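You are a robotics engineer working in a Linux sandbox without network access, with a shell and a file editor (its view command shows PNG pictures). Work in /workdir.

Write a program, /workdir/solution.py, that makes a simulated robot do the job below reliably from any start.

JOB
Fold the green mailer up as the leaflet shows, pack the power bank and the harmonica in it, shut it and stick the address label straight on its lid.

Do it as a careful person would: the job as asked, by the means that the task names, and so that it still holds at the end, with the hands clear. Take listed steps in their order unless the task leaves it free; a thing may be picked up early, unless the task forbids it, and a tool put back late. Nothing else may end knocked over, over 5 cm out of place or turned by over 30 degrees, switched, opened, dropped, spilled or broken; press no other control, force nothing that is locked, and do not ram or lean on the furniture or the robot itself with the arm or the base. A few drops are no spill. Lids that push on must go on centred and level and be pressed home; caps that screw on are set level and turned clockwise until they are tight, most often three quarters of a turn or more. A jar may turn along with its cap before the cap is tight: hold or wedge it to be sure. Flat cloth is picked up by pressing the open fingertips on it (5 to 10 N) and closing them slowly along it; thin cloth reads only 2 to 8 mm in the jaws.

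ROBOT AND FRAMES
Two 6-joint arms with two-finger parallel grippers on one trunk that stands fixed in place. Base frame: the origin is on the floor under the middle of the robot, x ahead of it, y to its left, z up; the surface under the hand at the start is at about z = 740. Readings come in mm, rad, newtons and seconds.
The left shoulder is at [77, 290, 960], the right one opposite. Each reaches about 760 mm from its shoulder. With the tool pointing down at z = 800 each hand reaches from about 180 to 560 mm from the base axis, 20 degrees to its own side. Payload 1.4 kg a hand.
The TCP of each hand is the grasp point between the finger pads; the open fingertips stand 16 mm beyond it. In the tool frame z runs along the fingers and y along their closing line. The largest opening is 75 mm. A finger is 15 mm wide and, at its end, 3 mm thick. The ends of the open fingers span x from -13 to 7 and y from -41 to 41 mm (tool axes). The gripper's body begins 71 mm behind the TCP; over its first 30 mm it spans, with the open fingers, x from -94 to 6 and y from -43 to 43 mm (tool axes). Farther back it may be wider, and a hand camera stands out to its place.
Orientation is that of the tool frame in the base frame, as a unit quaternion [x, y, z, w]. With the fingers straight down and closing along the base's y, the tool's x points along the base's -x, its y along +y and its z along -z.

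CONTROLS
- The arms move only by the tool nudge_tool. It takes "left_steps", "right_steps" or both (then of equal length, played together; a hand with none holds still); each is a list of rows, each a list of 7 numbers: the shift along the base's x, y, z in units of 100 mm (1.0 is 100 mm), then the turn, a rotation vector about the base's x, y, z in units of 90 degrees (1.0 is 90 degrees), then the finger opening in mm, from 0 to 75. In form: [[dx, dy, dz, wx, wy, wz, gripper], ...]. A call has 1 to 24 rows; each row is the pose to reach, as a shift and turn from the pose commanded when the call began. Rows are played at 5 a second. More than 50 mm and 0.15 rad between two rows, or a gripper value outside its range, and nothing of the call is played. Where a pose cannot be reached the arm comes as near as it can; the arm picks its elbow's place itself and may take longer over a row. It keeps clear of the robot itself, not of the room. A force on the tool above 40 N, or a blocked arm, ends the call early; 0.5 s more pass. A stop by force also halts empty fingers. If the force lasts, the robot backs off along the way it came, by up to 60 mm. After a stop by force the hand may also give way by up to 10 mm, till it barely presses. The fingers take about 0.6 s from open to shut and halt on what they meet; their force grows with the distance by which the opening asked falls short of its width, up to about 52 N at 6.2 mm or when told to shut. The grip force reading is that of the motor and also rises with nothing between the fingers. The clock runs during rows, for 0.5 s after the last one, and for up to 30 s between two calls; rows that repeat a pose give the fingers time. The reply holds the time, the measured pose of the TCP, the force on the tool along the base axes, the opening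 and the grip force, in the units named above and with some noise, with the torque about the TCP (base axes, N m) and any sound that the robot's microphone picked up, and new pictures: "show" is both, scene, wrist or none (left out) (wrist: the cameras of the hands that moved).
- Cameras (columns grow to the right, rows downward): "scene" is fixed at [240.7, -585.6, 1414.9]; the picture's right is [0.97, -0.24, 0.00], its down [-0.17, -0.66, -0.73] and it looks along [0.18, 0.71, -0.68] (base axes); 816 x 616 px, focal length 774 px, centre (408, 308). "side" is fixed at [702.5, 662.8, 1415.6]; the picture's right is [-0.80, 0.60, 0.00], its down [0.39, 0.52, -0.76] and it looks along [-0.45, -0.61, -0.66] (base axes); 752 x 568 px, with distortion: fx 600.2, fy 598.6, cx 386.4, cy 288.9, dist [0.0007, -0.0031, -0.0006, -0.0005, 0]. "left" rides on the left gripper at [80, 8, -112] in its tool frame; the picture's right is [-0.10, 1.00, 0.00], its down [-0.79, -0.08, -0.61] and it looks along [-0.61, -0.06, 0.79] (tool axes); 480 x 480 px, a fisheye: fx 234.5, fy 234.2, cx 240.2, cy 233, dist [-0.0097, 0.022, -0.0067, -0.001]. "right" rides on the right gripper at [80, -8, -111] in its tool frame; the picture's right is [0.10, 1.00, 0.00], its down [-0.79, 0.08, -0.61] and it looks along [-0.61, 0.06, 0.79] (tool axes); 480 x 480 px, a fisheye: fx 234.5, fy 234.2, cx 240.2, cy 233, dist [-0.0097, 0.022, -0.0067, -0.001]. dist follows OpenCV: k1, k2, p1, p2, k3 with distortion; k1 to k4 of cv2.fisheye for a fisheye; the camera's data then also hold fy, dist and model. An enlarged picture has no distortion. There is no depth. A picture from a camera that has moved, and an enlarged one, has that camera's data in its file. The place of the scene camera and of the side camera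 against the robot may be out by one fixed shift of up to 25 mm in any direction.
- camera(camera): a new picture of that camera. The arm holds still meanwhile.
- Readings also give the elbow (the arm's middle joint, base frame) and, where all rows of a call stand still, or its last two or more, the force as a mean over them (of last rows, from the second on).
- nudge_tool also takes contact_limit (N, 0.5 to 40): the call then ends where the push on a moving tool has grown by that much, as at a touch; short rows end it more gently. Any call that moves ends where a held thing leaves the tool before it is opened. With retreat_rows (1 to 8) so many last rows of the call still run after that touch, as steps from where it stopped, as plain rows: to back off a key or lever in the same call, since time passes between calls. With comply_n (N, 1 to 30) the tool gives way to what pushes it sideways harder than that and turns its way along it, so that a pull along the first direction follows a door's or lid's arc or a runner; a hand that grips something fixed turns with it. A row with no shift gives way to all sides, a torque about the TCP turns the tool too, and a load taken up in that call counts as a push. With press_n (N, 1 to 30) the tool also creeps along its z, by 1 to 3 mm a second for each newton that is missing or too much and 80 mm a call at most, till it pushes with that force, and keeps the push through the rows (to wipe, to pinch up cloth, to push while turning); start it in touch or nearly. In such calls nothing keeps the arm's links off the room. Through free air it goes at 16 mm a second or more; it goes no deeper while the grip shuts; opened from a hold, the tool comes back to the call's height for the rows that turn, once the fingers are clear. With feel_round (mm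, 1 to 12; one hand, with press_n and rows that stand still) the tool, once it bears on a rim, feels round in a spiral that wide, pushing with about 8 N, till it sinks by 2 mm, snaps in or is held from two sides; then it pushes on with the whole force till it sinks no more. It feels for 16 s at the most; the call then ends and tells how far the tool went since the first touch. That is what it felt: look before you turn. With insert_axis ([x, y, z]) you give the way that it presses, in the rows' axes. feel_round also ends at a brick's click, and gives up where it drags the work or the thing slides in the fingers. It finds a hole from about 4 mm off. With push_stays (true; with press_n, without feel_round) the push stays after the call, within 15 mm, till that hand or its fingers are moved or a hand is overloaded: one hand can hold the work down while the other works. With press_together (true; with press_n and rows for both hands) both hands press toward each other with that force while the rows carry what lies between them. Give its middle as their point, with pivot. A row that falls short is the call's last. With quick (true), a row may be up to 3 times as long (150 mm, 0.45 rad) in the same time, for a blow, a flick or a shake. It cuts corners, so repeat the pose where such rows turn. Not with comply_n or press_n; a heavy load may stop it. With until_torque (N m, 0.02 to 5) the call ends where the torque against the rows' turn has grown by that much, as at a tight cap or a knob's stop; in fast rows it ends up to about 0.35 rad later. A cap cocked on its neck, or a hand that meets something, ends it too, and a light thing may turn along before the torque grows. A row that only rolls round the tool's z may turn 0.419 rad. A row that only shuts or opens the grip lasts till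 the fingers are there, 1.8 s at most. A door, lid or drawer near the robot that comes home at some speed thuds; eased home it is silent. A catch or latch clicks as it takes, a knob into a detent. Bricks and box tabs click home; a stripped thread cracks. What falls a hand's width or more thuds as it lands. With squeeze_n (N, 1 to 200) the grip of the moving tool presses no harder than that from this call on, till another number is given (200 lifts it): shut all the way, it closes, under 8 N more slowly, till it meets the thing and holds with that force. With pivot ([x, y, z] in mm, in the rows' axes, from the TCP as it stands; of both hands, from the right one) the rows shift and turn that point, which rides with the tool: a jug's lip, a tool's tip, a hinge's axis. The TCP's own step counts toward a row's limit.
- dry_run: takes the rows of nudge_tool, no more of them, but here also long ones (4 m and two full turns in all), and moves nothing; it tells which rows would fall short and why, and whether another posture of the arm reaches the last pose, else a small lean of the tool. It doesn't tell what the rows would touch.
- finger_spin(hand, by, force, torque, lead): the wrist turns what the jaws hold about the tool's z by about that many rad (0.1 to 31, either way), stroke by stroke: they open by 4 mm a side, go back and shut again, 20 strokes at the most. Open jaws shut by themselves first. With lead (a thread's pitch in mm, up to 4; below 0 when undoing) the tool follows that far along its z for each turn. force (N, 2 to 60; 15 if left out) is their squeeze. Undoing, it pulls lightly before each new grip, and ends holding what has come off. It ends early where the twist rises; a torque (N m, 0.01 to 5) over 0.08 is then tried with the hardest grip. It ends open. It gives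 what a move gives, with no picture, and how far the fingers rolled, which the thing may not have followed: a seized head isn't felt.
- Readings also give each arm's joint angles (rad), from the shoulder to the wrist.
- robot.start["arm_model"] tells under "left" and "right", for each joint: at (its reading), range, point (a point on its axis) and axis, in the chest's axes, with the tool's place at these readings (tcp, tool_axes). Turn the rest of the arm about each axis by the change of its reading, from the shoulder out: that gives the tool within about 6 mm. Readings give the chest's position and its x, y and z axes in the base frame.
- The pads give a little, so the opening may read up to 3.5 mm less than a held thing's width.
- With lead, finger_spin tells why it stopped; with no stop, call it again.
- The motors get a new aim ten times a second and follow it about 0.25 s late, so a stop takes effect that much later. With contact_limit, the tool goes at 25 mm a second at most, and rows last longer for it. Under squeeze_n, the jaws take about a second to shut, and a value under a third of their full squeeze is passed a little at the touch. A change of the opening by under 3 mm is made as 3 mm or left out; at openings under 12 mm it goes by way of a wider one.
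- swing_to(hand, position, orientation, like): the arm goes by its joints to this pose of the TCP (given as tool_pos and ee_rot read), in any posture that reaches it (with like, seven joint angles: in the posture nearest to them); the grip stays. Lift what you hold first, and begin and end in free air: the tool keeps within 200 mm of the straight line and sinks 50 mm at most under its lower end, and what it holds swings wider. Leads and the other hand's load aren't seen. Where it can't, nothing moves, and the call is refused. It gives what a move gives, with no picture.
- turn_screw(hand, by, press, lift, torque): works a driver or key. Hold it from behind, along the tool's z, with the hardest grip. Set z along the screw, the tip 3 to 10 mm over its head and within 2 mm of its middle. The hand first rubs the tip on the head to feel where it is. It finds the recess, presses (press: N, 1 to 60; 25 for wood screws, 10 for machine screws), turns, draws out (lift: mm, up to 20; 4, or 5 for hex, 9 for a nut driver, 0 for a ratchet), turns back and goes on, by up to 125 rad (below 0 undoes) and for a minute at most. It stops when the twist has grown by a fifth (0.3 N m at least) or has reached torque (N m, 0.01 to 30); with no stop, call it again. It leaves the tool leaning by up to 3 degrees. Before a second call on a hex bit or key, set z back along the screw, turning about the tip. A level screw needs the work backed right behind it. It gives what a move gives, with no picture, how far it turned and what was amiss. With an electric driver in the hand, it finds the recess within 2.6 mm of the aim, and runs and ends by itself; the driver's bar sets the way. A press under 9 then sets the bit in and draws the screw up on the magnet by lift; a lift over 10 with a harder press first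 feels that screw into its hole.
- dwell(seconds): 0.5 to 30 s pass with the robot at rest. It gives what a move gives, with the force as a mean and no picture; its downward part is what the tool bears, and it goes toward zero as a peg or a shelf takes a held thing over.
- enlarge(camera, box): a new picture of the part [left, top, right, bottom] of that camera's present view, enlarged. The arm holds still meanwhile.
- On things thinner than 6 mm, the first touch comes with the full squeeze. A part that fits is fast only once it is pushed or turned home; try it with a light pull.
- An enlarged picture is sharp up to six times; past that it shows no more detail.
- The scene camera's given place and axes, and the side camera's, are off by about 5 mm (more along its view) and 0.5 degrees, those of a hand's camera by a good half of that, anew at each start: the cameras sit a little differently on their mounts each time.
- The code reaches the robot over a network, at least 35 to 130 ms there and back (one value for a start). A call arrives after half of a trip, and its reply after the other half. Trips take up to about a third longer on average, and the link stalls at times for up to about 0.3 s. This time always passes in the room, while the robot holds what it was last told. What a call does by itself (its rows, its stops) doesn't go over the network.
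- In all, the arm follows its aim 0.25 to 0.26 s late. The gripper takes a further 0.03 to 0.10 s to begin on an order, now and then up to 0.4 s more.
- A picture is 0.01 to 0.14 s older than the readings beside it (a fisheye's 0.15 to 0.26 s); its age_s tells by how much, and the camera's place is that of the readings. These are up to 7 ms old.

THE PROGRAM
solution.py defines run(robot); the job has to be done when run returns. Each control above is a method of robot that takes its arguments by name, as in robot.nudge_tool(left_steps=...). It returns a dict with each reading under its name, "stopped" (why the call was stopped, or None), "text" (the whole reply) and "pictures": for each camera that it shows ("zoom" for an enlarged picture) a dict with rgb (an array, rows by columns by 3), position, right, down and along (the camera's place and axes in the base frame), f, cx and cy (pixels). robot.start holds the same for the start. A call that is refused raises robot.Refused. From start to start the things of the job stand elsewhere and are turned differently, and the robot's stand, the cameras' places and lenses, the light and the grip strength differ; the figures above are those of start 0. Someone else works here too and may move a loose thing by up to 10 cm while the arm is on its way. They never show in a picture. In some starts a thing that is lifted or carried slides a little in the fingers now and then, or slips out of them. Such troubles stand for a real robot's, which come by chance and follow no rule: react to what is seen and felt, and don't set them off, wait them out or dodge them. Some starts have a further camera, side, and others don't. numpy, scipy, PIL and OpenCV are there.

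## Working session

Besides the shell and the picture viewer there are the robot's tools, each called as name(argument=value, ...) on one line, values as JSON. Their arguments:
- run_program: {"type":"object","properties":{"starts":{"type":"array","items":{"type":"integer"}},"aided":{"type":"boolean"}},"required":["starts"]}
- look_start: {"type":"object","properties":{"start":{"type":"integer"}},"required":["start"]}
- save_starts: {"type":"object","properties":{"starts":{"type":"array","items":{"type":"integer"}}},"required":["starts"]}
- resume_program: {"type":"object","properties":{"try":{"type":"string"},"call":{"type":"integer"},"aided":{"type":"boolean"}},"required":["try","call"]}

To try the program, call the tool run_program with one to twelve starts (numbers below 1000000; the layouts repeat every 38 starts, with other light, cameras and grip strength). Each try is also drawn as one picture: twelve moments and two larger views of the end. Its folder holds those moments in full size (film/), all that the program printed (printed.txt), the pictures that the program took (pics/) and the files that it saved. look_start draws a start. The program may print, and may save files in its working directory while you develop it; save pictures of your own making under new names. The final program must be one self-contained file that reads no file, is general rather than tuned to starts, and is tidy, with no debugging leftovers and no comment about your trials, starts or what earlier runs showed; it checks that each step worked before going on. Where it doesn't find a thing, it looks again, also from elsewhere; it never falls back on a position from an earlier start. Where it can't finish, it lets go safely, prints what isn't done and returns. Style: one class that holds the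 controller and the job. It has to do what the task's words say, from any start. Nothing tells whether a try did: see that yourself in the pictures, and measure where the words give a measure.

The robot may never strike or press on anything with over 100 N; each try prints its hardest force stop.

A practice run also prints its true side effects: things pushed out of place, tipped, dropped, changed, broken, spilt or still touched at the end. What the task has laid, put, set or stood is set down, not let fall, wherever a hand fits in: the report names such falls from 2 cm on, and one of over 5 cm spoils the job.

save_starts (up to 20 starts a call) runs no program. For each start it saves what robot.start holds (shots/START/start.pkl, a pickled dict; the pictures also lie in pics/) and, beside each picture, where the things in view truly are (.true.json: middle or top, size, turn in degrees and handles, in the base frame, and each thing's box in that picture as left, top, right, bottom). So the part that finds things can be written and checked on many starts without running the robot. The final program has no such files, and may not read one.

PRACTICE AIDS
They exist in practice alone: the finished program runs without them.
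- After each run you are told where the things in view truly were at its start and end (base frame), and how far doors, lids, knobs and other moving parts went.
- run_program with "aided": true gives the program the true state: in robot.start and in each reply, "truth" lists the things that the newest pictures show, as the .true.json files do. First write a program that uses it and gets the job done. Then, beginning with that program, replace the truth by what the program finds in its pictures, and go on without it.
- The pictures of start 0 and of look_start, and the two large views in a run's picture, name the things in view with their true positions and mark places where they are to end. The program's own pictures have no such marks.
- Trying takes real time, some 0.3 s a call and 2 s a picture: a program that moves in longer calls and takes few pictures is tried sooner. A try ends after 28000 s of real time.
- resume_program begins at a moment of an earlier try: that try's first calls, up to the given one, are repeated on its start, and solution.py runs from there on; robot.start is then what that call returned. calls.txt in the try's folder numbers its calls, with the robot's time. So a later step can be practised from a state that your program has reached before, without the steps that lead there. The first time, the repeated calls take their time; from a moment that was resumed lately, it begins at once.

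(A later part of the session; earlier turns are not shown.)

```bash
cd /workdir; sed -n 640,680p dev/job.py; sed -n 808,1240p dev/job.py
```

```text
        name = f"{hand} {wall} ear"
        self.sweep(hand, name, name, paths[wall], 165, 0.5, 2.5, 15, 175 if wall == "back" and self.fold(name) < 25 else None)

    def riding(self, name, pose, nominal, actual):
        """Carries a pose along with a panel from one set of fold angles to another."""
        return self.folded(actual)[name] @ inverse(self.folded(nominal)[name]) @ pose

    def front_grip(self, hand, angle=90.0):
        pose = self.at(hand, (62, -58.9, 42), 0, 38) if self.boxed else self.at(hand, (60, -58.9, 36), 0, 23)
        return self.riding("front", pose, {"front": 90}, {"front": angle})

    def take(self, hand, pose, opening=36, thickest=8):
        """Takes a panel between the fingers, and tells whether they hold it."""
        self.move(hand, frame(UP * 30) @ pose @ frame([0, 0, -45]), opening=opening)
        self.move(hand, pose @ frame([0, 0, -40]), step=15)
        self.settle(hand, 2)
        self.move(hand, pose, step=10)
        self.play({hand: [(pose, opening * share, None) for share in (0.7, 0.45, 0.2, 0, 0, 0)]}, False)
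        self.trace("taken", hand, self.reply[f"{hand}_opening"])
        return 1 < self.reply[f"{hand}_opening"] < thickest

    def drop(self, hand):
        """Opens the fingers where they are and draws them back."""
        self.ease(hand)
        self.move(hand, self.goal[hand], opening=np.clip(self.reply[f"{hand}_opening"] + 12, 30, 75), rest=2, free=False, squeeze_n=200)
        self.move(hand, self.goal[hand] @ frame([0, 0, -60]), step=12)

    def take_front(self, hand):
        """Takes the front wall between the fingers and sets it upright."""
        if not self.take(hand, self.front_grip(hand, self.fold("front"))):
            raise Unfinished("the front wall is not between the fingers")
        self.state[FOLD_AT["front"]] = 89
        self.set_down(hand)

    def set_down(self, hand, force=14):
        grip = self.front_grip(hand, 89)
        self.play({hand: self.track(hand, [grip], 6) + [(grip, 0, -force * share * UP) for share in (0.3, 0.6, 1)]}, False)
        self.load[hand] = force

    def raise_back(self, hand):
        """Sets the back wall upright by one of its ears."""
        self.trace("seated", hand)
        self.ease(hand, pose(80))

    def follow(self, hand):
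        """Takes the mailer's place from the hand that holds its front wall."""
        box = self.tip(hand) @ inverse(self.front_grip(hand, 89)) @ self.box()
        yaw = np.arctan2(box[1, 0], box[0, 0]) / DEG
        pinch = apply(inverse(self.box()), self.front_grip(hand, 89)[:3, 3])
        self.state[BOX_AT] = [*(self.tip(hand)[:3, 3] - turn(yaw * DEG * UP) @ pinch)[:2], yaw]

    def pack(self, name):
        """Lays a thing in the mailer."""
        x, y, heading, lean = PACKING[name]
        self.put_aside(name, drawn([laid(rectangle(-130, 130, -90, 110), self.state[BOX_AT])]))
        hand, _ = self.fetch(name, [lean])
        pose = self.grasp([*laid(np.array([x, y]), self.state[BOX_AT]), self.state[58] - 90 - SIDE[hand] * (heading + 90)], lean, TABLE + CARD + 1)

        def beside(out, front, up):
            return frame(self.toward(hand, [out - SIDE[hand] * x if out else 0, -front, up])) @ pose

        self.move(hand, frame(UP * 30) @ self.goal[hand], beside(200, 25, 80), step=20, free=False)
        if self.holds(hand, name):
            self.move(hand, beside(130, 25, 80), beside(0, 20, 75), beside(0, 0, 68), step=20, free=False)
        if self.holds(hand, name):
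            self.settle(hand, 2)
            if self.lay(hand, name, pose):
                self.places[name] = np.r_[pose[:2, 3], np.arctan2(pose[1, 0], pose[0, 0]) / DEG]
            self.move(hand, beside(0, 10, 75), step=12, rest=0)
        self.move(hand, beside(150, 30, 100))
        self.ready(hand)
        self.carried.pop(hand, None)
        if not self.packed(name):
            self.search(name)

    def packed(self, name):
        return inside(laid(rectangle(-90, 90, -55, 55), self.state[BOX_AT]), self.places[name][:2])

    def fold_tuck(self, hand):
        """Turns the tuck flap over between the fingers while the lid leans back to make room for the wrist."""
        def pose(lid, tuck):
            return self.riding("tuck", self.at(hand, (55, 58.9, 204), 0, 25, 0), {"lid": 0, "tuck": 0}, {"lid": lid, "tuck": tuck})

        start = pose(self.fold("lid"), self.fold("tuck"))
        lean = max(22 - self.fold("lid") - self.fold("tuck"), 0)
        if not self.take(hand, frame(start[:3, 3], turn(self.box()[:3, 0] * lean * DEG) @ start[:3, :3]), 60):
            return self.drop(hand)
        way = [(self.fold("lid"), self.fold("tuck") + lean, 0), (-5, 50, 2), (-22, 88, 4.5), (-40, 116, 6), (-52, 130, 6),
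               (-15, 85, 0), (10, 64, -1), (0, 62, 0)]
        for a, b in zip(way, way[1:]):
            rows = [(pose(lid, tuck), 0, self.folded({"lid": lid})["lid"][:3, 1:3] @ [-1.5, -push])
                    for lid, tuck, push in np.linspace(a, b, 6)[1:]]
            self.play({hand: rows}, False, rest=0)
            self.trace("tuck", hand, b)
        self.drop(hand)
        self.state[FOLD_AT["lid"]] = 0
        self.creased("tuck", 116)
        self.trace("tuck free", hand)

    def fold_wing(self, hand):
        """Rolls a wing onto the lid with one finger while the other backs the lid, and pinches the crease."""
        name = f"{hand} wing"
        lean = 11 * (self.fold(name) < 20)

        def row(angle, back=0.0):
            frames = self.folded({name: angle, "lid": self.fold("lid") + np.interp(angle, [-5, 15, 55, 85], [0, lean, lean, 0])})
            off, *attitude = between(angle, [(0, 5, 0, 50, 0), (70, 4, 0, 56, 0), (100, 2, 0, 60, 0), (150, 1.5, 0, 64, 0)])
            x, y, z = self.local(hand, apply(frames[name], [np.interp(angle, [60, 120], [131, 124]) * SIDE[hand], 163, -off]))
            lid = self.local(hand, apply(frames["lid"], [0, 160, -1.5]))[1]
            opening = np.clip(lid + np.interp(angle, [105, 135], [12, 0]) - y, 0, 68)
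            way = frames[name][:3, 2] if angle < 100 else self.toward(hand, [-1, 0, 0])
            return self.at(hand, (x, y + opening / 2, z), *attitude) @ frame([0, 0, -back]), opening, way, 0

        first = self.fold(name) - 20
        self.move(hand, row(first, 60)[0], opening=0)
        self.move(hand, row(first)[0], step=12, rest=0)
        self.drive(hand, row, np.r_[np.arange(first + 5, 40, 4), np.arange(42, 162, 7)], 2.5, 6)
        self.trace("wing rolled", hand)
        self.play({hand: [(row(168)[0], 9, None)] * 4}, False)
        self.trace("wing pinched", hand, self.reply[f"{hand}_opening"])
        self.release(hand, row, np.arange(150, 85, -9), 0)
        self.move(hand, row(87, 60)[0], step=15, free=False)
        self.creased(name, 170)
        self.trace("wing free", hand)

    def tuck_row(self, hand, lid, tuck, out, off=3.0):
        """The row for shut fingers on the tuck flap's outside, the given way out from its crease."""
        frames = self.folded({"lid": lid, "tuck": tuck})
        point = self.local(hand, apply(frames["tuck"], [12 * SIDE[hand], 231.2 + out, -off]))
        return self.at(hand, point, 0, 30, -26), 0, frames["tuck"][:3, 2], 0

    def crease_lid(self, hand):
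        """Draws the lid down by the tuck flap, which stays outside, and lets it spring back."""
        def row(lid, off=3.0):
            pose, _, way, _ = self.tuck_row(hand, lid, rest + 2, np.interp(lid, [20, 60], [24, 14]), off)
            return pose, 0, way, -UP * np.interp(lid, [15, 35], [2.5, 1])

        rest, first = self.fold("tuck"), self.fold("lid")
        self.move(hand, self.at(hand, (150, 10, 205), 0, 30, -26), row(first, 35)[0], opening=0, rest=0)
        self.move(hand, row(first, 10)[0], step=8)
        push, _ = self.drive(hand, row, np.linspace(first, 66, 16), 1.0, 4)
        self.trace("lid drawn", hand)
        self.creased("lid", 68)
        self.release(hand, row, np.linspace(62, 24, 7), push)
        self.move(hand, row(24, 25)[0], self.at(hand, (150, -20, 205), 0, 30, -26), free=False)
        self.trace("lid free", hand)

    def shut(self, hand):
        """One hand steers the tuck flap in while the other bears on the lid near its hinge, then presses the lid home."""
        other, tuck_row = OTHER[hand], functools.partial(self.tuck_row, hand)

        def on_lid(key, angle, x, out, attitude, off=2.5):
            point = apply(self.folded({"lid": angle})["lid"], [x * SIDE[key], 116.7 + out, -off])
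            return self.at(key, self.local(key, point), *attitude)

        def bearing(angle, force, off=2.5):
            return on_lid(other, angle, 5, 25, (-90, 36, 0), off), 0, self.toward(other, [0, -min(0.42 * force, 5), -force])

        def pressing(angle, off=2.5):
            return on_lid(hand, angle, 20, 100, (0, 30, -12), off), 0, -UP, 0

        rest, first = self.fold("tuck"), self.fold("lid")
        self.move(hand, self.at(hand, (150, -40, 205), 0, 30, -26), tuck_row(first, rest, 38, 35)[0], opening=0, rest=0)
        self.move(hand, tuck_row(first, rest, 38, 12)[0], step=8)
        self.settle(hand, 1.5)
        push, _ = self.drive(hand, lambda lid: tuck_row(lid, rest + 4, 38), np.linspace(first - 3, 50, 8), 1.0, 4)
        self.trace("lid drawn", hand)
        self.state[FOLD_AT["lid"]] = 50
        self.move(other, self.at(other, (150, 50, 130), -90, 36, 0), bearing(50, 0, 30)[0], opening=0, rest=0)
        self.move(other, bearing(50, 0, 10)[0], step=8)
        self.settle(other, 1.5)
        self.play({other: [bearing(50, 1, 6)] + [bearing(50, force) for force in (2, 4, 7)]}, False)
        self.trace("lid held", other)
        push, _ = self.drive(hand, lambda angle: tuck_row(50, angle, 38), np.linspace(rest + 8, 116, 12), push, 7)
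        self.trace("tuck in", hand)
        for lids in ((53, 56, 59), (62, 64, 66, 67)):
            rows = [tuck_row(lid, 116 - 0.4 * (lid - 50), 38) for lid in lids]
            self.play({hand: [(pose, 0, way * push - 1.5 * UP) for pose, _, way, _ in rows],
                       other: [bearing(lid, 8.5 + 0.45 * (lid - 50)) for lid in lids]}, False, rest=0)
            self.trace("both", hand, lids[-1])
            self.trace("both", other, lids[-1])
        self.play({other: [bearing(70, 17)] * 2}, False)
        self.load[other] = 17
        self.trace("held", other)
        here = self.goal[hand] = self.tip(hand)
        self.move(hand, frame(self.toward(hand, [0, -20, 4])) @ here, frame(self.toward(hand, [0, -20, 65])) @ here,
                  pressing(66, 15)[0], step=10, free=False, rest=0)
        self.trace("tuck left", hand)
        self.load[hand], _ = self.drive(hand, pressing, np.arange(68, 93, 3), 3, 16)
        self.trace("lid down", hand)
        self.state[FOLD_AT["lid"]] = self.state[FOLD_AT["tuck"]] = 90
        self.let_go(other, 50)
        self.trace("lid down", hand)
        self.let_go(hand, 50)
        self.trace("lid free", hand)

    def label_pinch(self, label, slope, flip, y=-27.0, z=0.0):
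        """The pose of fingers that come down on a label's near end at a slope, one above it and one below."""
        level = np.array([[1, 0, 0], [0, 0, 1], [0, -1, 0.0]]) @ turn(np.pi * flip * UP)
        return label @ frame([0, y, z], turn([-slope * DEG, 0, 0]) @ level)

    def label_grip(self, hand):
        """The easiest way to take the label: the fingers' slope, and which of them is on top."""
        label, feeder = placed(self.places["label"], THINGS["label"][3]), self.obstacles.pop("feeder")

        def ease(slope, flip):
            pinch = self.label_pinch(label, slope, flip)
            poses = pinch @ frame([0, 0, -40]), pinch, frame(label[:3, :3] @ [0, 29, 62]) @ pinch
            return min(12, *(self.ease_of(hand, pose, 38) for pose in poses)) - abs(slope - 50) / 3 - 7 * flip

        best = max(((slope, flip) for slope in (38, 44, 50, 56, 62, 70) for flip in (0, 1)), key=lambda grip: ease(*grip))
        self.obstacles["feeder"] = feeder
        return best

    def turn_for_label(self, hand, flip):
        """Slides the shut mailer, if need be, to where the hand can lay the label on it."""
        def ease(place):
            lid = placed(place, TABLE + 58.6) @ frame([20, 0, 0])
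            return min(self.ease_of(hand, self.label_pinch(lid, 50, flip, y, z), 12) for y, z in ((0, 90), (-24, 16)))

        room = distance_from(self.behind | drawn([self.footprint("label")]))
        for _ in range(3):
            here = self.state[BOX_AT].copy()
            if ease(here) > 3:
                return
            places = sorted((here + [x, y, yaw] for x in (0, 30) for y in (-80, -40, 0, 40) for yaw in range(-20, 41, 5)),
                            key=lambda place: np.linalg.norm((place - here) * [1, 1, 3]))
            goal = next((place for place in places if on_map(room, laid(rectangle(-105, 105, -60, 60), place)).min() > 90
                         and ease(place) > 11), None)
            if goal is None:
                return
            self.slide(np.linspace(here, goal, 16), {key: np.array([SIDE[key] * 80.0, 5]) for key in HANDS}, 58.6, 11)
            for key in HANDS:
                self.move(key, frame(UP * 40) @ self.goal[key])
            self.see()

    def take_label(self, hand, slope, flip):
        """Pinches the label's free end and peels the label off its feeder."""
        def label():
            return placed(self.places["label"], THINGS["label"][3])

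        over = self.upright(hand, apply(label(), [0, 15, 95]))
        self.move(hand, frame(UP * 20) @ over, over, opening=60, rest=2)
        if self.sight(hand, "label") is None:
            self.search("label")
        self.move(hand, frame(UP * 25) @ self.label_pinch(label(), slope, flip, z=1) @ frame([0, 0, -60]), opening=38, rest=2)
        self.sight(hand, "label")
        feeder = self.obstacles.pop("feeder")
        try:
            pinch = self.label_pinch(label(), slope, flip, z=1)
            self.move(hand, pinch @ frame([0, 0, -30]), step=12)
            self.settle(hand)
            self.move(hand, pinch @ frame([0, 0, 1]), step=8)
            self.settle(hand)
            self.trace("at label", hand)
            self.play({hand: [(pinch @ frame([0, 0, z]), opening, None)
                              for z, opening in ((1, 30), (1, 24), (0, 16), (-2, 8), (-3, 0), (-3, 0), (-3, 0))]}, False)
            self.trace("label pinched", hand, self.reply[f"{hand}_opening"])
            self.move(hand, frame(label()[:3, :3] @ [0, 29, 62]) @ pinch @ frame([0, 0, -3]), step=4, free=False)
            self.move(hand, frame(UP * 35) @ self.goal[hand], free=False)
            self.trace("label peeled", hand, self.reply[f"{hand}_opening"])
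        finally:
            self.obstacles["feeder"] = feeder

    def stick_label(self, hand):
        slope, flip = self.label_grip(hand)
        self.trace("label grip", None, slope, flip)
        self.turn_for_label(hand, flip)
        self.take_label(hand, slope, flip)
        self.lay_label(hand, 50, flip)
        self.move(hand, self.at(hand, (30, -20, 150), -80, 10, -10), opening=75, rest=3)
        spots = laid(np.dstack(np.meshgrid(np.arange(2, 39, 4), np.arange(-32, 33, 4))), self.state[BOX_AT])
        cover = on_map(self.evidence([self.look(hand)], "white", TABLE + 58.6), spots).mean()
        self.trace("label cover", None, cover)
        self.labelled = cover > -0.3

    def lay_label(self, hand, slope, flip):
        """Sets the label's far end on the lid, lays it down toward the fingers and lets the other hand press it on."""
        other, place = OTHER[hand], self.box() @ frame([20, 0, 58.6])

        def pose(middle, far, over=0.0):
            angles = np.array([slope, middle, far]) * DEG
            return self.label_pinch(place, slope, flip, 42 - np.cos(angles) @ [16, 28, 28], over + np.sin(angles) @ [16, 28, 28])

        self.move(hand, pose(slope + 4, slope + 5, 40), pose(slope + 4, slope + 5, 8), step=15, free=False)
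        self.settle(hand)
        self.move(hand, pose(slope + 4, slope + 5), pose(0.7 * slope, 0.5 * slope), pose(0.4 * slope, 0), pose(8, 0), step=3, free=False)
        self.trace("label down", hand)
        self.hold(other, (-20, 26), (0, 32, 10), 7, over=40, height=58.6)
        self.trace("label held", other)
        self.move(hand, self.goal[hand], opening=12, rest=2, free=False)
        self.trace("label open", hand)
        self.move(hand, frame(self.toward(hand, [0, -35, 6])) @ self.goal[hand], self.goal[hand] @ frame([0, 0, -80]), step=4, free=False)
        self.trace("label left", hand)
        self.move(hand, frame(self.toward(hand, [170, 0, 30])) @ self.goal[hand])
        self.ease(other, frame(UP * 15) @ self.tip(other))
        for x, y in ((0, 0), (0, -28), (-18, -30), (18, -30), (18, 0), (18, 30), (-18, 30), (-18, 0)):
            self.press(other, self.at(other, (-20 + x, y, 58.6), 0, 32, 0), 7)
            self.trace("pressed", other)
            self.ease(other, frame(UP * 12) @ self.tip(other))
        self.let_go(other, 50)

    # ---- the job

    def see(self):
        """Looks at the mailer with each free hand, and again from elsewhere if it is not as expected."""
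        hands, expected, views = [hand for hand in HANDS if hand != self.holder[0]], self.state.copy(), []
        vantage = self.ready
        for _ in range(3):
            for hand in hands:
                vantage(hand)
            views, self.state = views[-len(hands):] + [self.look(hand) for hand in hands], expected.copy()
            if self.fit_mailer(views, self.seen, len(hands) < 2) < 0.5:
                vantage, self.state = self.ready if vantage == self.park else self.park, expected.copy()
            elif vantage == self.ready and len(views) == len(hands) and abs(self.state - expected).max() > 18:
                vantage = functools.partial(self.ready, vantage=NEARER)
            else:
                self.seen = self.state.copy()
                for hand in hands if vantage != self.ready else ():
                    self.ready(hand)
                return
        raise Unfinished("the mailer is lost from sight")

    def steady(self, hand=None, how=None):
        """Has a hand pin the mailer down or hold its front wall, or neither."""
        before = self.holder
        if (hand, how) == before and not (how == "front" and self.reply[f"{hand}_opening"] < 1):
            return
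        self.holder = None, None
        if before[1] == "front":
            self.drop(before[0])
        elif before[0]:
            self.let_go(before[0], 85)
        if before[0]:
            self.see()
        if how == "front":
            self.take_front(hand)
        elif hand:
            self.hold(hand, *PINS[how], 24 if how == "flap" else 20, over=80)
        self.holder = hand, how
        if hand:
            self.see()

    def bring_home(self, hand):
        """Carries the mailer by its front wall to where the present stage is done, if it is too far from there."""
        if self.home is not None and np.linalg.norm((self.home - self.state[BOX_AT]) * [1, 1, 4]) > 32:
            self.steady(hand, "front")
            self.carry(self.home, 8)
            self.set_down(hand)
            self.follow(hand)
            self.trace("brought home", hand)
            self.see()

    def put_back(self, hand):
        """Returns the thing in the hand, if any, to where it was taken."""
        if hand in self.carried:
            name, pose = self.carried.pop(hand)
            rise = self.goal[hand][2, 3] - pose[2, 3] + 40 * self.boxed
            self.move(hand, frame(UP * 40 * self.boxed) @ self.goal[hand], frame(UP * rise) @ pose, step=15, free=False)
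            self.lay(hand, name, pose)

    def back_off(self):
        """Lets go and takes both hands away."""
        self.holder = None, None
        for hand in HANDS:
            for action in (self.put_back, self.drop, lambda hand: self.move(hand, frame(UP * 40) @ self.goal[hand]), self.park):
                with contextlib.suppress(Unfinished):
                    action(hand)

    def attempt(self, what, done, action, *arguments, holder=(None, None)):
        """Does a step, and does it again if a look shows that it didn't work."""
        for _ in range(3):
            if done():
                break
            self.trace("STEP", None, what)
            try:
                self.bring_home(holder[0] or "left")
                self.steady(*holder)
                action(*arguments)
            except Unfinished:
                self.trace("TROUBLE", None)
                self.back_off()
            self.see()
        if not done():
            raise Unfinished(f"could not {what}")

    def beyond(self, name, angle):
        return lambda: self.fold(name) > angle

    def fold_walls(self):
        hand = self.first
        self.see()
        self.attempt("lift the back wall", self.beyond("back", 8), self.start_back, hand, holder=(OTHER[hand], "middle"))
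        self.attempt("raise the back wall", self.beyond("back", 30), self.sweep_back, hand, 97, holder=(OTHER[hand], "middle"))
        self.attempt("raise the front wall", self.beyond("front", 35), self.start_front, "right", self.sites["walls"])
        self.home = self.sites["walls"]
        self.attempt("crease the front wall", self.beyond("front", 76), self.crease_front, "right", holder=("left", "base"))
        self.attempt("crease the back wall", self.beyond("back", 70), self.sweep_back, "right", 162, 5, holder=("left", "flap"))
        for hand in HANDS[::-1]:
            self.fold_ears(hand)

    def fold_ears(self, hand):
        for wall in ("back", "front"):
            self.attempt(f"turn the {hand} {wall} ear in", self.beyond(f"{hand} {wall} ear", 70), self.crease_ear, hand, wall,
                         holder=(OTHER[hand], "front"))

    def fold_sides(self):
        for hand in HANDS:
            holder = OTHER[hand], "front"
            self.steady(*holder)
            self.fold_ears(hand)
            self.attempt(f"flatten the {hand} wing", lambda: self.fold(f"{hand} wing") < 6, self.straighten_wing, hand, holder=holder)
            self.attempt(f"raise the {hand} side", self.beyond(f"{hand} outer", 14), self.start_side, hand, holder=holder)
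            self.attempt("set the back wall upright", self.beyond("back", 80), self.raise_back, hand, holder=holder)
            self.attempt(f"latch the {hand} side", lambda: self.rolled(hand) and self.latched[hand] > 1, self.roll_side, hand, holder=holder)
        self.home = self.sites["lid"]
        self.bring_home("left")
        self.steady()
        self.boxed = True

    def pack_things(self):
        for name in ITEMS:
            self.attempt(f"pack the {name}", lambda: self.packed(name), self.pack, name)

    def close_lid(self):
        for hand in HANDS:
            self.attempt(f"fold the {hand} wing", self.beyond(f"{hand} wing", 76), self.fold_wing, hand, holder=(OTHER[hand], "front"))
        self.attempt("fold the tuck flap", self.beyond("tuck", 48), self.fold_tuck, "right", holder=("left", "front"))
        self.bring_home("left")
        self.home = None
        self.attempt("crease the lid", self.beyond("lid", 20), self.crease_lid, "right")
        self.attempt("shut the lid", self.beyond("lid", 85), self.shut, "right")

    def label_lid(self):
        self.attempt("stick the label on", lambda: self.labelled, self.stick_label, "right")

    def find_room(self):
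        for tries_left in (2, 1, 0):
            try:
                self.survey()
                self.plan()
                self.bring()
                self.calibrate()
                return self.bring()
            except Unfinished:
                self.trace("TROUBLE", None)
                if not tries_left:
                    raise
                self.back_off()

    def run(self):
        stages = [("placing the flat mailer", self.find_room), ("folding its front and back", self.fold_walls),
                  ("folding its sides", self.fold_sides), ("packing", self.pack_things), ("shutting the lid", self.close_lid),
                  ("labelling", self.label_lid)]
        for k, (_, stage) in enumerate(stages):
            try:
                stage()
            except Unfinished as trouble:
                self.back_off()
                print(f"Stopped: {trouble}. Not done: {', '.join(name for name, _ in stages[k:])}.")
                return
        print("The mailer is folded, packed, shut and labelled.")
```

```bash
cd /workdir; for d in runs/072_*; do echo == $d; grep -A14 "STEP.*shut the lid" $d/log.txt | head -16 | cut -c1-200; done | head -220
```

```text
== runs/072_start152
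#631 t1131 STEP shut the lid
     37.85 -0.68 1.0 err [ 2.2  0.4 -0.6] {tuck:69,lid:39,Rwing:95,Lwing:93} box(4, 0, -1, 0)
     50.0 0.71 0.88 err [1.6 2.9 2.3] {tuck:71,lid:49,Rwing:95,Lwing:93} box(4, 0, -1, 0)
#635 lid drawn err [1.6 2.9 2.3] {tuck:71,lid:49,Rwing:95,Lwing:93} box(4, 0, -1, 0)
#641 lid held err [ 0.9  1.0 -1.8] {tuck:72,lid:51,Lwing:93,Rwing:95} box(4, 0, -1, 0)
     83.34 0.81 0.88 err [ 1.7 -3.8 -2.5] {tuck:79,lid:55,Lwing:93,Rwing:95} box(4, 0, -1, 0)
     99.67 3.27 1.02 err [ 0.2 -4.5 -1.2] {tuck:97,lid:56,Lwing:93,Rwing:95} box(4, 0, -1, 0)
     116.0 6.96 1.61 err [-0.5 -7.1  0.2] {tuck:112,lid:56,Lwing:93,Rwing:95} box(4, 0, -1, 0)
     116.0 6.0 2.86 err [-0.6 -6.1  0.2] {tuck:114,lid:56,Lwing:93,Rwing:95} box(4, 0, -1, 0)
     116.0 4.02 3.94 err [-0.7 -3.9  0.8] {tuck:118,lid:56,Lwing:93,Rwing:95} box(4, 0, -1, 0)
     116.0 1.72 4.67 err [-0.4 -1.5  1.0] {tuck:122,lid:55,Lwing:93,Rwing:95} box(4, 0, -1, 0)
#647 tuck in err [-0.4 -1.5  1.0] {tuck:122,lid:55,Lwing:93,Rwing:95} box(4, 0, -1, 0)
#648 both 59 err [ 3.2  0.1 -5.4] {tuck:119,lid:66,Rwing:95,Lwing:93} box(4, 0, -1, 0)
#648 both 59 err [ 1.0 -1.3 -5.2] {tuck:119,lid:66,Rwing:95,Lwing:93} box(4, 0, -1, 0)
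#649 both 67 err [ 3.2  1.5 -4.3] {tuck:115,lid:74,Rwing:95,Lwing:93} box(4, 0, -1, 0)
== runs/072_start154
#653 t1130 STEP shut the lid
     33.83 -0.1 1.0 err [ 1.3 -0.6 -0.3] {tuck:74,lid:34,Rwing:93,Lwing:95} box(3, -17, -1, 0)
     50.0 -1.66 0.98 err [ 1.2  3.3 -0.0] {tuck:80,lid:49,Rwing:93,Lwing:95} box(3, -17, -1, 0)
#659 lid drawn err [ 1.2  3.3 -0.0] {tuck:80,lid:49,Rwing:93,Lwing:95} box(3, -17, -1, 0)
#665 lid held err [ 2.3  6.3 -2.8] {tuck:81,lid:48,Lwing:95,Rwing:93} box(3, -17, -1, 0)
     85.67 -0.75 0.98 err [ 0.7 -4.8 -5.9] {tuck:86,lid:54,Lwing:95,Rwing:93} box(3, -17, -1, 0)
     100.84 3.48 0.85 err [-0.4 -6.8 -4.8] {tuck:99,lid:54,Lwing:95,Rwing:93} box(3, -17, -1, 0)
     116.0 4.77 1.47 err [-1.4 -5.7 -2.9] {tuck:116,lid:54,Lwing:95,Rwing:93} box(3, -17, -1, 0)
     116.0 3.5 2.33 err [-1.1 -4.5 -3.3] {tuck:118,lid:54,Rwing:93,Lwing:95} box(3, -17, -1, 0)
     116.0 2.4 2.96 err [-1.1 -3.2 -2.6] {tuck:119,lid:53,Rwing:93,Lwing:95} box(3, -17, -1, 0)
     116.0 1.62 3.39 err [-1.3 -2.1 -1.7] {tuck:120,lid:53,Rwing:93,Lwing:95} box(3, -17, -1, 0)
#671 tuck in err [-1.3 -2.1 -1.7] {tuck:120,lid:53,Rwing:93,Lwing:95} box(3, -17, -1, 0)
#672 both 59 err [ 0.3 -1.0 -5.8] {tuck:116,lid:64,Rwing:93,Lwing:95} box(3, -17, -1, 0)
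#672 both 59 err [ 2.4  4.5 -4.6] {tuck:116,lid:64,Rwing:93,Lwing:95} box(3, -17, -1, 0)
#673 both 67 err [ 0.5 -0.3 -6.0] {tuck:112,lid:72,Rwing:93,Lwing:95} box(3, -17, -1, 0)
== runs/072_start156
#687 t1231 STEP shut the lid
     39.21 -0.23 1.0 err [ 0.8 -0.9 -0.5] {tuck:67,lid:41,Rwing:96,Lwing:94} box(1, 5, 0, 0)
     50.0 1.87 0.96 err [0.2 0.9 2.5] {tuck:70,lid:49,Rwing:96,Lwing:94} box(1, 5, 0, 0)
#691 lid drawn err [0.2 0.9 2.5] {tuck:70,lid:49,Rwing:96,Lwing:94} box(1, 5, 0, 0)
#696 lid held err [ 3.5 -1.7 -3.9] {tuck:70,lid:52,Lwing:94,Rwing:95}
     82.39 3.43 0.96 err [ 1.3 -6.8 -1.5] {tuck:77,lid:56,Lwing:94,Rwing:95}
     99.19 6.1 1.58 err [  1.6 -10.0  -4.8] {tuck:95,lid:60,Lwing:94,Rwing:95}
     99.19 6.15 2.67 err [  1.4 -10.1  -4.7] {tuck:96,lid:60,Lwing:94,Rwing:95}
     99.19 5.22 3.78 err [ 1.5 -8.8 -4.4] {tuck:98,lid:59,Lwing:94,Rwing:95}
     116.0 5.93 4.72 err [ 1.6 -6.9 -2.9] {tuck:124,lid:59,Lwing:94,Rwing:95}
     116.0 1.16 5.79 err [ 1.4 -1.1  0.2] {tuck:131,lid:54,Rwing:95,Lwing:94}
#702 tuck in err [ 1.4 -1.1  0.2] {tuck:131,lid:54,Rwing:95,Lwing:94}
#703 both 59 err [3.7 3.6 0.3] {tuck:129,lid:60,Rwing:95,Lwing:94}
#703 both 59 err [ 3.1 -3.2 -5.7] {tuck:129,lid:60,Rwing:95,Lwing:94}
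#704 both 67 err [4.0 4.5 1.6] {tuck:127,lid:66,Rwing:95,Lwing:94}
== runs/072_start158
#669 t1181 STEP shut the lid
     38.48 1.24 1.0 err [1.7 0.7 1.5] {tuck:67,lid:38,Rwing:93,Lwing:91} box(0, 12, 0, 0)
     50.0 -1.72 1.22 err [ 1.3  1.6 -1.2] {tuck:72,lid:50,Rwing:93,Lwing:91} box(0, 12, 0, 0)
#674 lid drawn err [ 1.3  1.6 -1.2] {tuck:72,lid:50,Rwing:93,Lwing:91} box(0, 12, 0, 0)
#679 lid held err [ 1.4 -0.1 -3.5] {tuck:73,lid:51,Lwing:91,Rwing:93} box(0, 12, 0, 0)
     82.24 0.44 1.22 err [ 1.9 -4.8 -3.7] {tuck:78,lid:55,Lwing:91,Rwing:93} box(0, 12, 0, 0)
     99.12 3.77 1.3 err [ 2.6 -7.0 -4.4] {tuck:94,lid:56,Lwing:91,Rwing:93} box(0, 12, 0, 0)
     116.0 6.19 1.98 err [ 2.7 -7.3 -3.7] {tuck:113,lid:57,Lwing:91,Rwing:93} box(0, 12, 0, 0)
     116.0 5.15 3.09 err [ 2.5 -6.3 -3.8] {tuck:116,lid:57,Lwing:91,Rwing:93} box(0, 12, 0, 0)
     116.0 3.76 4.02 err [ 2.6 -4.6 -3.0] {tuck:118,lid:56,Lwing:91,Rwing:93} box(0, 12, 0, 0)
     116.0 2.14 4.7 err [ 2.7 -2.7 -2.1] {tuck:121,lid:56,Rwing:93,Lwing:91} box(0, 12, 0, 0)
     116.0 0.75 5.08 err [ 3.1 -1.1 -1.4] {tuck:122,lid:55,Rwing:93,Lwing:91} box(0, 12, 0, 0)
#686 tuck in err [ 3.1 -1.1 -1.4] {tuck:122,lid:55,Rwing:93,Lwing:91} box(0, 12, 0, 0)
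#687 both 59 err [ 5.7  0.2 -5.3] {tuck:121,lid:65,Rwing:93,Lwing:91} box(0, 10, 0, 0)
#687 both 59 err [ 1.6 -4.8 -6.4] {tuck:121,lid:65,Rwing:93,Lwing:91} box(0, 10, 0, 0)
== runs/072_start160
#644 t1126 STEP shut the lid
     37.69 -1.55 1.0 err [ 2.0  1.0 -1.3] {tuck:69,lid:39,Rwing:94,Lwing:93} box(2, -4, 0, 0)
     50.0 0.43 0.72 err [2.5 2.2 1.6] {tuck:70,lid:49,Rwing:94,Lwing:93} box(2, -4, 0, 0)
#651 lid drawn err [2.5 2.2 1.6] {tuck:70,lid:49,Rwing:94,Lwing:93} box(2, -4, 0, 0)
#657 lid held err [ 2.4  2.5 -1.9] {tuck:70,lid:50,Lwing:93,Rwing:94} box(2, -4, 0, 0)
     82.35 2.7 0.72 err [ 2.6 -4.2 -0.3] {tuck:77,lid:54,Lwing:93,Rwing:94} box(2, -4, 0, 0)
     99.17 4.58 1.21 err [ 2.6 -6.4 -1.9] {tuck:94,lid:56,Lwing:93,Rwing:94} box(2, -4, 0, 0)
     116.0 6.14 2.03 err [ 2.8 -6.6 -1.2] {tuck:112,lid:56,Lwing:93,Rwing:94} box(2, -4, 0, 0)
     116.0 3.39 3.14 err [ 3.7 -3.9 -1.6] {tuck:116,lid:56,Rwing:94,Lwing:93} box(2, -4, 0, 0)
     116.0 2.18 3.75 err [ 3.9 -2.6 -1.5] {tuck:117,lid:56,Rwing:94,Lwing:93} box(2, -4, 0, 0)
     116.0 1.14 4.14 err [ 4.0 -1.4 -1.1] {tuck:119,lid:55,Rwing:94,Lwing:93} box(2, -4, 0, 0)
#663 tuck in err [ 4.0 -1.4 -1.1] {tuck:119,lid:55,Rwing:94,Lwing:93} box(2, -4, 0, 0)
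#664 both 59 err [ 4.2 -3.1 -5.6] {tuck:113,lid:66,Rwing:94,Lwing:93} box(2, -4, 0, 0)
#664 both 59 err [ 3.8  0.5 -6.1] {tuck:113,lid:66,Rwing:94,Lwing:93} box(2, -4, 0, 0)
#665 both 67 err [ 4.2 -0.9 -3.3] {tuck:112,lid:72,Rwing:94,Lwing:93} box(2, -4, 0, 0)
== runs/072_start162
#647 t1144 STEP shut the lid
     40.65 -1.37 1.0 err [ 0.1 -1.7 -2.1] {tuck:75,lid:42,Rwing:94,Lwing:94} box(-2, 15, 0, 0)
     50.0 0.5 0.75 err [-0.3  0.2  0.7] {tuck:75,lid:51,Rwing:94,Lwing:94} box(-2, 15, 0, 0)
#654 lid drawn err [-0.3  0.2  0.7] {tuck:75,lid:51,Rwing:94,Lwing:94} box(-2, 15, 0, 0)
#660 lid held err [ 1.6 -3.0 -2.7] {tuck:66,lid:58,Lwing:94,Rwing:94} box(-3, 12, 0, 0)
     84.59 2.18 0.75 err [ 1.7 -7.0 -4.0] {tuck:69,lid:62,Lwing:94,Rwing:94} box(-3, 12, 0, 0)
     100.29 6.11 1.15 err [  2.0 -10.0  -5.4] {tuck:86,lid:65,Lwing:94,Rwing:94} box(-3, 12, 1, 0)
     100.29 6.11 2.24 err [ 2.4 -9.8 -5.0] {tuck:86,lid:65,Lwing:94,Rwing:94} box(-3, 12, 1, 0)
     100.29 5.44 3.34 err [ 2.9 -9.3 -5.6] {tuck:89,lid:65,Lwing:94,Rwing:94} box(-3, 12, 1, 0)
     116.0 6.37 4.32 err [ 5.4 -8.2 -7.0] {tuck:95,lid:68,Lwing:94,Rwing:94} box(-2, 20, 3, 0)
     116.0 3.26 5.47 err [ 6.8 -4.6 -5.5] {tuck:95,lid:68,Lwing:94,Rwing:94} box(0, 23, 5, 0)
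     116.0 0.65 6.06 err [ 7.9 -1.6 -4.2] {tuck:95,lid:68,Lwing:94,Rwing:94} box(1, 24, 6, 0)
#667 tuck in err [ 7.9 -1.6 -4.2] {tuck:95,lid:68,Lwing:94,Rwing:94} box(1, 24, 6, 0)
#668 both 59 err [12.1 -1.4 -9.7] {tuck:77,lid:82,Lwing:94,Rwing:94} box(0, 24, 6, 0)
#668 both 59 err [  1.0  -3.8 -10.0] {tuck:77,lid:82,Lwing:94,Rwing:94} box(0, 24, 6, 0)
--
== runs/072_start163
#611 t1126 STEP shut the lid
     37.5 3.2 1.0 err [3.6 1.4 3.7] {tuck:68,lid:37,Rwing:94,Lwing:94}
     50.0 -1.59 1.58 err [ 3.1  2.9 -0.3] {tuck:74,lid:50,Rwing:94,Lwing:94}
#618 lid drawn err [ 3.1  2.9 -0.3] {tuck:74,lid:50,Rwing:94,Lwing:94}
#623 lid held err [ 0.6  1.4 -0.7] {tuck:75,lid:51,Lwing:94,Rwing:94}
     82.95 1.14 1.58 err [ 3.0 -4.2 -2.4] {tuck:78,lid:55,Lwing:94,Rwing:94}
     99.47 2.18 1.78 err [ 2.7 -4.0 -2.5] {tuck:97,lid:55,Lwing:94,Rwing:94}
     116.0 3.84 2.17 err [ 2.7 -4.3 -1.4] {tuck:115,lid:56,Rwing:94,Lwing:94}
     116.0 2.61 2.87 err [ 2.4 -3.1 -1.9] {tuck:117,lid:56,Rwing:94,Lwing:94}
     116.0 2.04 3.34 err [ 2.7 -2.6 -2.0] {tuck:118,lid:56,Rwing:94,Lwing:94}
     116.0 1.69 3.7 err [ 2.9 -2.2 -2.1] {tuck:118,lid:56,Rwing:94,Lwing:94}
#629 tuck in err [ 2.9 -2.2 -2.1] {tuck:118,lid:56,Rwing:94,Lwing:94}
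#630 both 59 err [ 3.9 -1.4 -6.9] {tuck:113,lid:67,Rwing:94,Lwing:94}
#630 both 59 err [ 0.2 -0.7 -5.1] {tuck:113,lid:67,Rwing:94,Lwing:94}
#631 both 67 err [ 4.7 -1.1 -4.7] {tuck:108,lid:74,Rwing:94,Lwing:94}
== runs/072_start171
#692 t1262 STEP shut the lid
     37.86 -0.94 1.0 err [ 2.9  0.9 -0.8] {tuck:69,lid:38,Rwing:95,Lwing:94}
     50.0 -0.68 0.83 err [2.6 2.1 0.3] {tuck:71,lid:50,Rwing:95,Lwing:94}
#696 lid drawn err [2.6 2.1 0.3] {tuck:71,lid:50,Rwing:95,Lwing:94}
#702 lid held err [ 1.8 -0.8 -2.5] {tuck:66,lid:54,Lwing:94,Rwing:95} box(-1, -2, 0, 0)
     82.25 0.57 0.83 err [ 2.6 -3.5 -2.5] {tuck:76,lid:57,Lwing:94,Rwing:95} box(-1, -2, 0, 0)
     99.12 4.79 0.93 err [ 2.7 -7.8 -3.8] {tuck:92,lid:60,Lwing:94,Rwing:95} box(-1, -2, 0, 0)
     116.0 8.78 1.79 err [  3.1 -10.2  -4.7] {tuck:110,lid:61,Lwing:94,Rwing:95} box(-1, -2, 1, 0)
     116.0 6.66 3.38 err [ 2.6 -8.0 -5.0] {tuck:115,lid:61,Rwing:95,Lwing:94} box(-1, -2, 1, 0)
     116.0 4.15 4.57 err [ 2.8 -5.2 -4.0] {tuck:120,lid:60,Rwing:95,Lwing:94} box(-1, -2, 1, 0)
     116.0 2.39 5.32 err [ 3.4 -3.2 -2.9] {tuck:123,lid:60,Rwing:95,Lwing:94} box(-1, -2, 1, 0)
     116.0 1.33 5.75 err [ 4.4 -2.0 -2.8] {tuck:124,lid:60,Rwing:95,Lwing:94} box(-1, -2, 1, 0)
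#709 tuck in err [ 4.4 -2.0 -2.8] {tuck:124,lid:60,Rwing:95,Lwing:94} box(-1, -2, 1, 0)
#710 both 59 err [ 4.6 -1.1 -5.0] {tuck:120,lid:70,Rwing:95,Lwing:94} box(-1, -2, 1, 0)
#710 both 59 err [ 1.2 -3.0 -6.2] {tuck:120,lid:70,Rwing:95,Lwing:94} box(-1, -2, 1, 0)
== runs/072_start174
#663 t1194 STEP shut the lid
     38.12 -0.94 1.0 err [ 2.5  0.6 -0.8] {tuck:70,lid:38,Rwing:94,Lwing:93}
     50.0 -0.58 0.83 err [2.4 1.9 0.3] {tuck:72,lid:49,Rwing:94,Lwing:93}
#669 lid drawn err [2.4 1.9 0.3] {tuck:72,lid:49,Rwing:94,Lwing:93}
#675 lid held err [ 0.8 -1.1 -2.0] {tuck:69,lid:52,Lwing:93,Rwing:94} box(0, -3, 0, 0)
     82.05 1.29 0.83 err [ 2.7 -5.3 -3.1] {tuck:77,lid:56,Lwing:93,Rwing:94} box(0, -3, 0, 0)
     99.02 4.63 1.06 err [ 1.4 -7.7 -3.9] {tuck:95,lid:58,Lwing:93,Rwing:94} box(0, -3, 0, 0)
     116.0 9.17 1.9 err [  0.0 -10.1  -2.9] {tuck:113,lid:59,Lwing:93,Rwing:94} box(0, -3, 0, 0)
     116.0 6.54 3.55 err [-0.1 -7.3 -2.5] {tuck:118,lid:59,Lwing:93,Rwing:94} box(0, -3, 0, 0)
     116.0 4.18 4.72 err [ 0.1 -4.5 -0.9] {tuck:123,lid:58,Lwing:93,Rwing:94} box(0, -3, 0, 0)
     116.0 1.68 5.48 err [ 0.1 -1.7  0.1] {tuck:127,lid:56,Rwing:94,Lwing:93} box(0, -3, 0, 0)
#681 tuck in err [ 0.1 -1.7  0.1] {tuck:127,lid:56,Rwing:94,Lwing:93} box(0, -3, 0, 0)
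#682 both 59 err [ 5.0  3.7 -3.2] {tuck:126,lid:62,Rwing:94,Lwing:93} box(0, -3, 0, 0)
#682 both 59 err [ 0.7 -3.7 -3.8] {tuck:126,lid:62,Rwing:94,Lwing:93} box(0, -3, 0, 0)
#683 both 67 err [ 5.1  5.1 -1.4] {tuck:123,lid:68,Rwing:94,Lwing:93} box(0, -3, 0, 0)
== runs/072_start177
#678 t1201 STEP shut the lid
     37.03 -1.81 1.0 err [ 2.3 -2.0 -2.4] {tuck:71,lid:38,Rwing:95,Lwing:96} box(-3, -5, 0, 0)
     50.0 -0.32 0.67 err [1.7 0.8 0.0] {tuck:72,lid:50,Rwing:95,Lwing:96} box(-3, -5, 0, 0)
#685 lid drawn err [1.7 0.8 0.0] {tuck:72,lid:50,Rwing:95,Lwing:96} box(-3, -5, 0, 0)
#691 lid held err [ 2.0  1.9 -0.8] {tuck:72,lid:50,Lwing:96,Rwing:95} box(-3, -5, 0, 0)
     83.13 0.27 0.67 err [ 2.0 -5.4 -4.7] {tuck:80,lid:54,Lwing:95,Rwing:95} box(-3, -5, 0, 0)
     99.57 2.88 0.72 err [ 2.0 -6.6 -5.6] {tuck:96,lid:56,Lwing:95,Rwing:95} box(-3, -5, 0, 0)
     116.0 6.58 1.24 err [ 2.1 -8.0 -5.2] {tuck:111,lid:57,Rwing:95,Lwing:95} box(-3, -5, 0, 0)
     116.0 4.14 2.42 err [ 2.4 -5.1 -3.3] {tuck:115,lid:55,Rwing:95,Lwing:95} box(-3, -5, 0, 0)
     116.0 2.75 3.17 err [ 2.4 -3.4 -2.5] {tuck:117,lid:55,Rwing:95,Lwing:95} box(-3, -5, 0, 0)
     116.0 1.55 3.67 err [ 3.3 -2.1 -2.0] {tuck:117,lid:54,Rwing:95,Lwing:95} box(-3, -5, 0, 0)
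#697 tuck in err [ 3.3 -2.1 -2.0] {tuck:117,lid:54,Rwing:95,Lwing:95} box(-3, -5, 0, 0)
#698 both 59 err [ 4.0 -3.2 -6.4] {tuck:111,lid:65,Rwing:95,Lwing:95} box(-3, -5, 0, 0)
#698 both 59 err [ 1.5 -1.2 -3.9] {tuck:111,lid:65,Rwing:95,Lwing:95} box(-3, -5, 0, 0)
#699 both 67 err [ 5.8 -2.6 -5.8] {tuck:107,lid:73,Rwing:95,Lwing:95} box(-3, -5, 0, 0)
== runs/072_start178
#649 t1133 STEP shut the lid
     38.55 -0.36 1.0 err [ 0.2  0.7 -0.2] {tuck:71,lid:39,Rwing:92,Lwing:92} box(1, -18, 0, 0)
     50.0 0.56 0.93 err [-0.1  2.7  2.1] {tuck:73,lid:49,Rwing:92,Lwing:92} box(1, -18, 0, 0)
#656 lid drawn err [-0.1  2.7  2.1] {tuck:73,lid:49,Rwing:92,Lwing:92} box(1, -18, 0, 0)
#662 lid held err [ 2.3  5.4 -1.2] {tuck:72,lid:51,Lwing:92,Rwing:92} box(1, -18, 0, 0)
     83.67 1.67 0.93 err [ 0.9 -5.4 -2.9] {tuck:77,lid:55,Lwing:92,Rwing:92} box(1, -18, 0, 0)
     99.83 4.64 1.23 err [ 1.1 -7.1 -3.0] {tuck:94,lid:56,Lwing:92,Rwing:92} box(1, -18, 0, 0)
     116.0 5.37 2.07 err [ 1.1 -6.1 -2.4] {tuck:114,lid:57,Lwing:92,Rwing:92} box(1, -18, 0, 0)
     116.0 5.0 3.04 err [ 0.9 -5.8 -2.7] {tuck:116,lid:56,Rwing:92,Lwing:92} box(1, -18, 0, 0)
     116.0 2.59 3.94 err [ 1.2 -3.1 -1.7] {tuck:120,lid:56,Rwing:92,Lwing:92} box(1, -18, 0, 0)
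     116.0 0.1 4.4 err [ 1.7 -0.2 -0.5] {tuck:123,lid:55,Rwing:92,Lwing:92} box(1, -18, 0, 0)
#668 tuck in err [ 1.7 -0.2 -0.5] {tuck:123,lid:55,Rwing:92,Lwing:92} box(1, -18, 0, 0)
#669 both 59 err [ 2.4  0.3 -1.8] {tuck:118,lid:64,Rwing:92,Lwing:92} box(1, -18, 0, 0)
#669 both 59 err [ 2.5  3.4 -2.8] {tuck:118,lid:64,Rwing:92,Lwing:92} box(1, -18, 0, 0)
#670 both 67 err [ 4.0 -1.3 -3.2] {tuck:110,lid:74,Rwing:92,Lwing:92} box(1, -18, 0, 0)
== runs/072_start185
#705 t1299 STEP shut the lid
     36.41 1.01 1.0 err [0.8 0.4 1.1] {tuck:70,lid:37,Rwing:94,Lwing:94} box(3, -1, 0, 0)
     50.0 0.16 1.18 err [1.0 2.3 1.4] {tuck:72,lid:50,Rwing:94,Lwing:94} box(3, -1, 0, 0)
#710 lid drawn err [1.0 2.3 1.4] {tuck:72,lid:50,Rwing:94,Lwing:94} box(3, -1, 0, 0)
#716 lid held err [ 1.1 -0.2 -1.7] {tuck:71,lid:52,Lwing:94,Rwing:94} box(3, -2, 0, 0)
     84.22 -0.11 1.18 err [ 1.4 -5.5 -5.5] {tuck:80,lid:57,Lwing:94,Rwing:94} box(3, -2, 0, 0)
     100.11 3.21 1.16 err [ 1.1 -6.1 -4.2] {tuck:97,lid:57,Lwing:94,Rwing:94} box(3, -2, 0, 0)
     116.0 6.68 1.74 err [ 1.2 -8.0 -4.4] {tuck:114,lid:58,Lwing:94,Rwing:94} box(3, -2, 0, 0)
     116.0 5.12 2.94 err [ 0.6 -6.2 -3.7] {tuck:116,lid:58,Lwing:94,Rwing:94} box(3, -2, 0, 0)
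     116.0 2.33 3.86 err [ 2.2 -3.0 -2.4] {tuck:120,lid:57,Rwing:94,Lwing:94} box(3, -2, 0, 0)
     116.0 0.46 4.28 err [ 2.6 -0.9 -1.6] {tuck:123,lid:56,Rwing:94,Lwing:94} box(3, -2, 0, 0)
#722 tuck in err [ 2.6 -0.9 -1.6] {tuck:123,lid:56,Rwing:94,Lwing:94} box(3, -2, 0, 0)
#723 both 59 err [ 4.0 -2.6 -6.6] {tuck:114,lid:68,Rwing:94,Lwing:94} box(3, -2, 0, 0)
#723 both 59 err [ 1.3 -3.3 -6.4] {tuck:114,lid:68,Rwing:94,Lwing:94} box(3, -2, 0, 0)
#724 both 67 err [ 4.5 -1.0 -4.2] {tuck:112,lid:74,Rwing:94,Lwing:94} box(3, -2, 0, 0)
```

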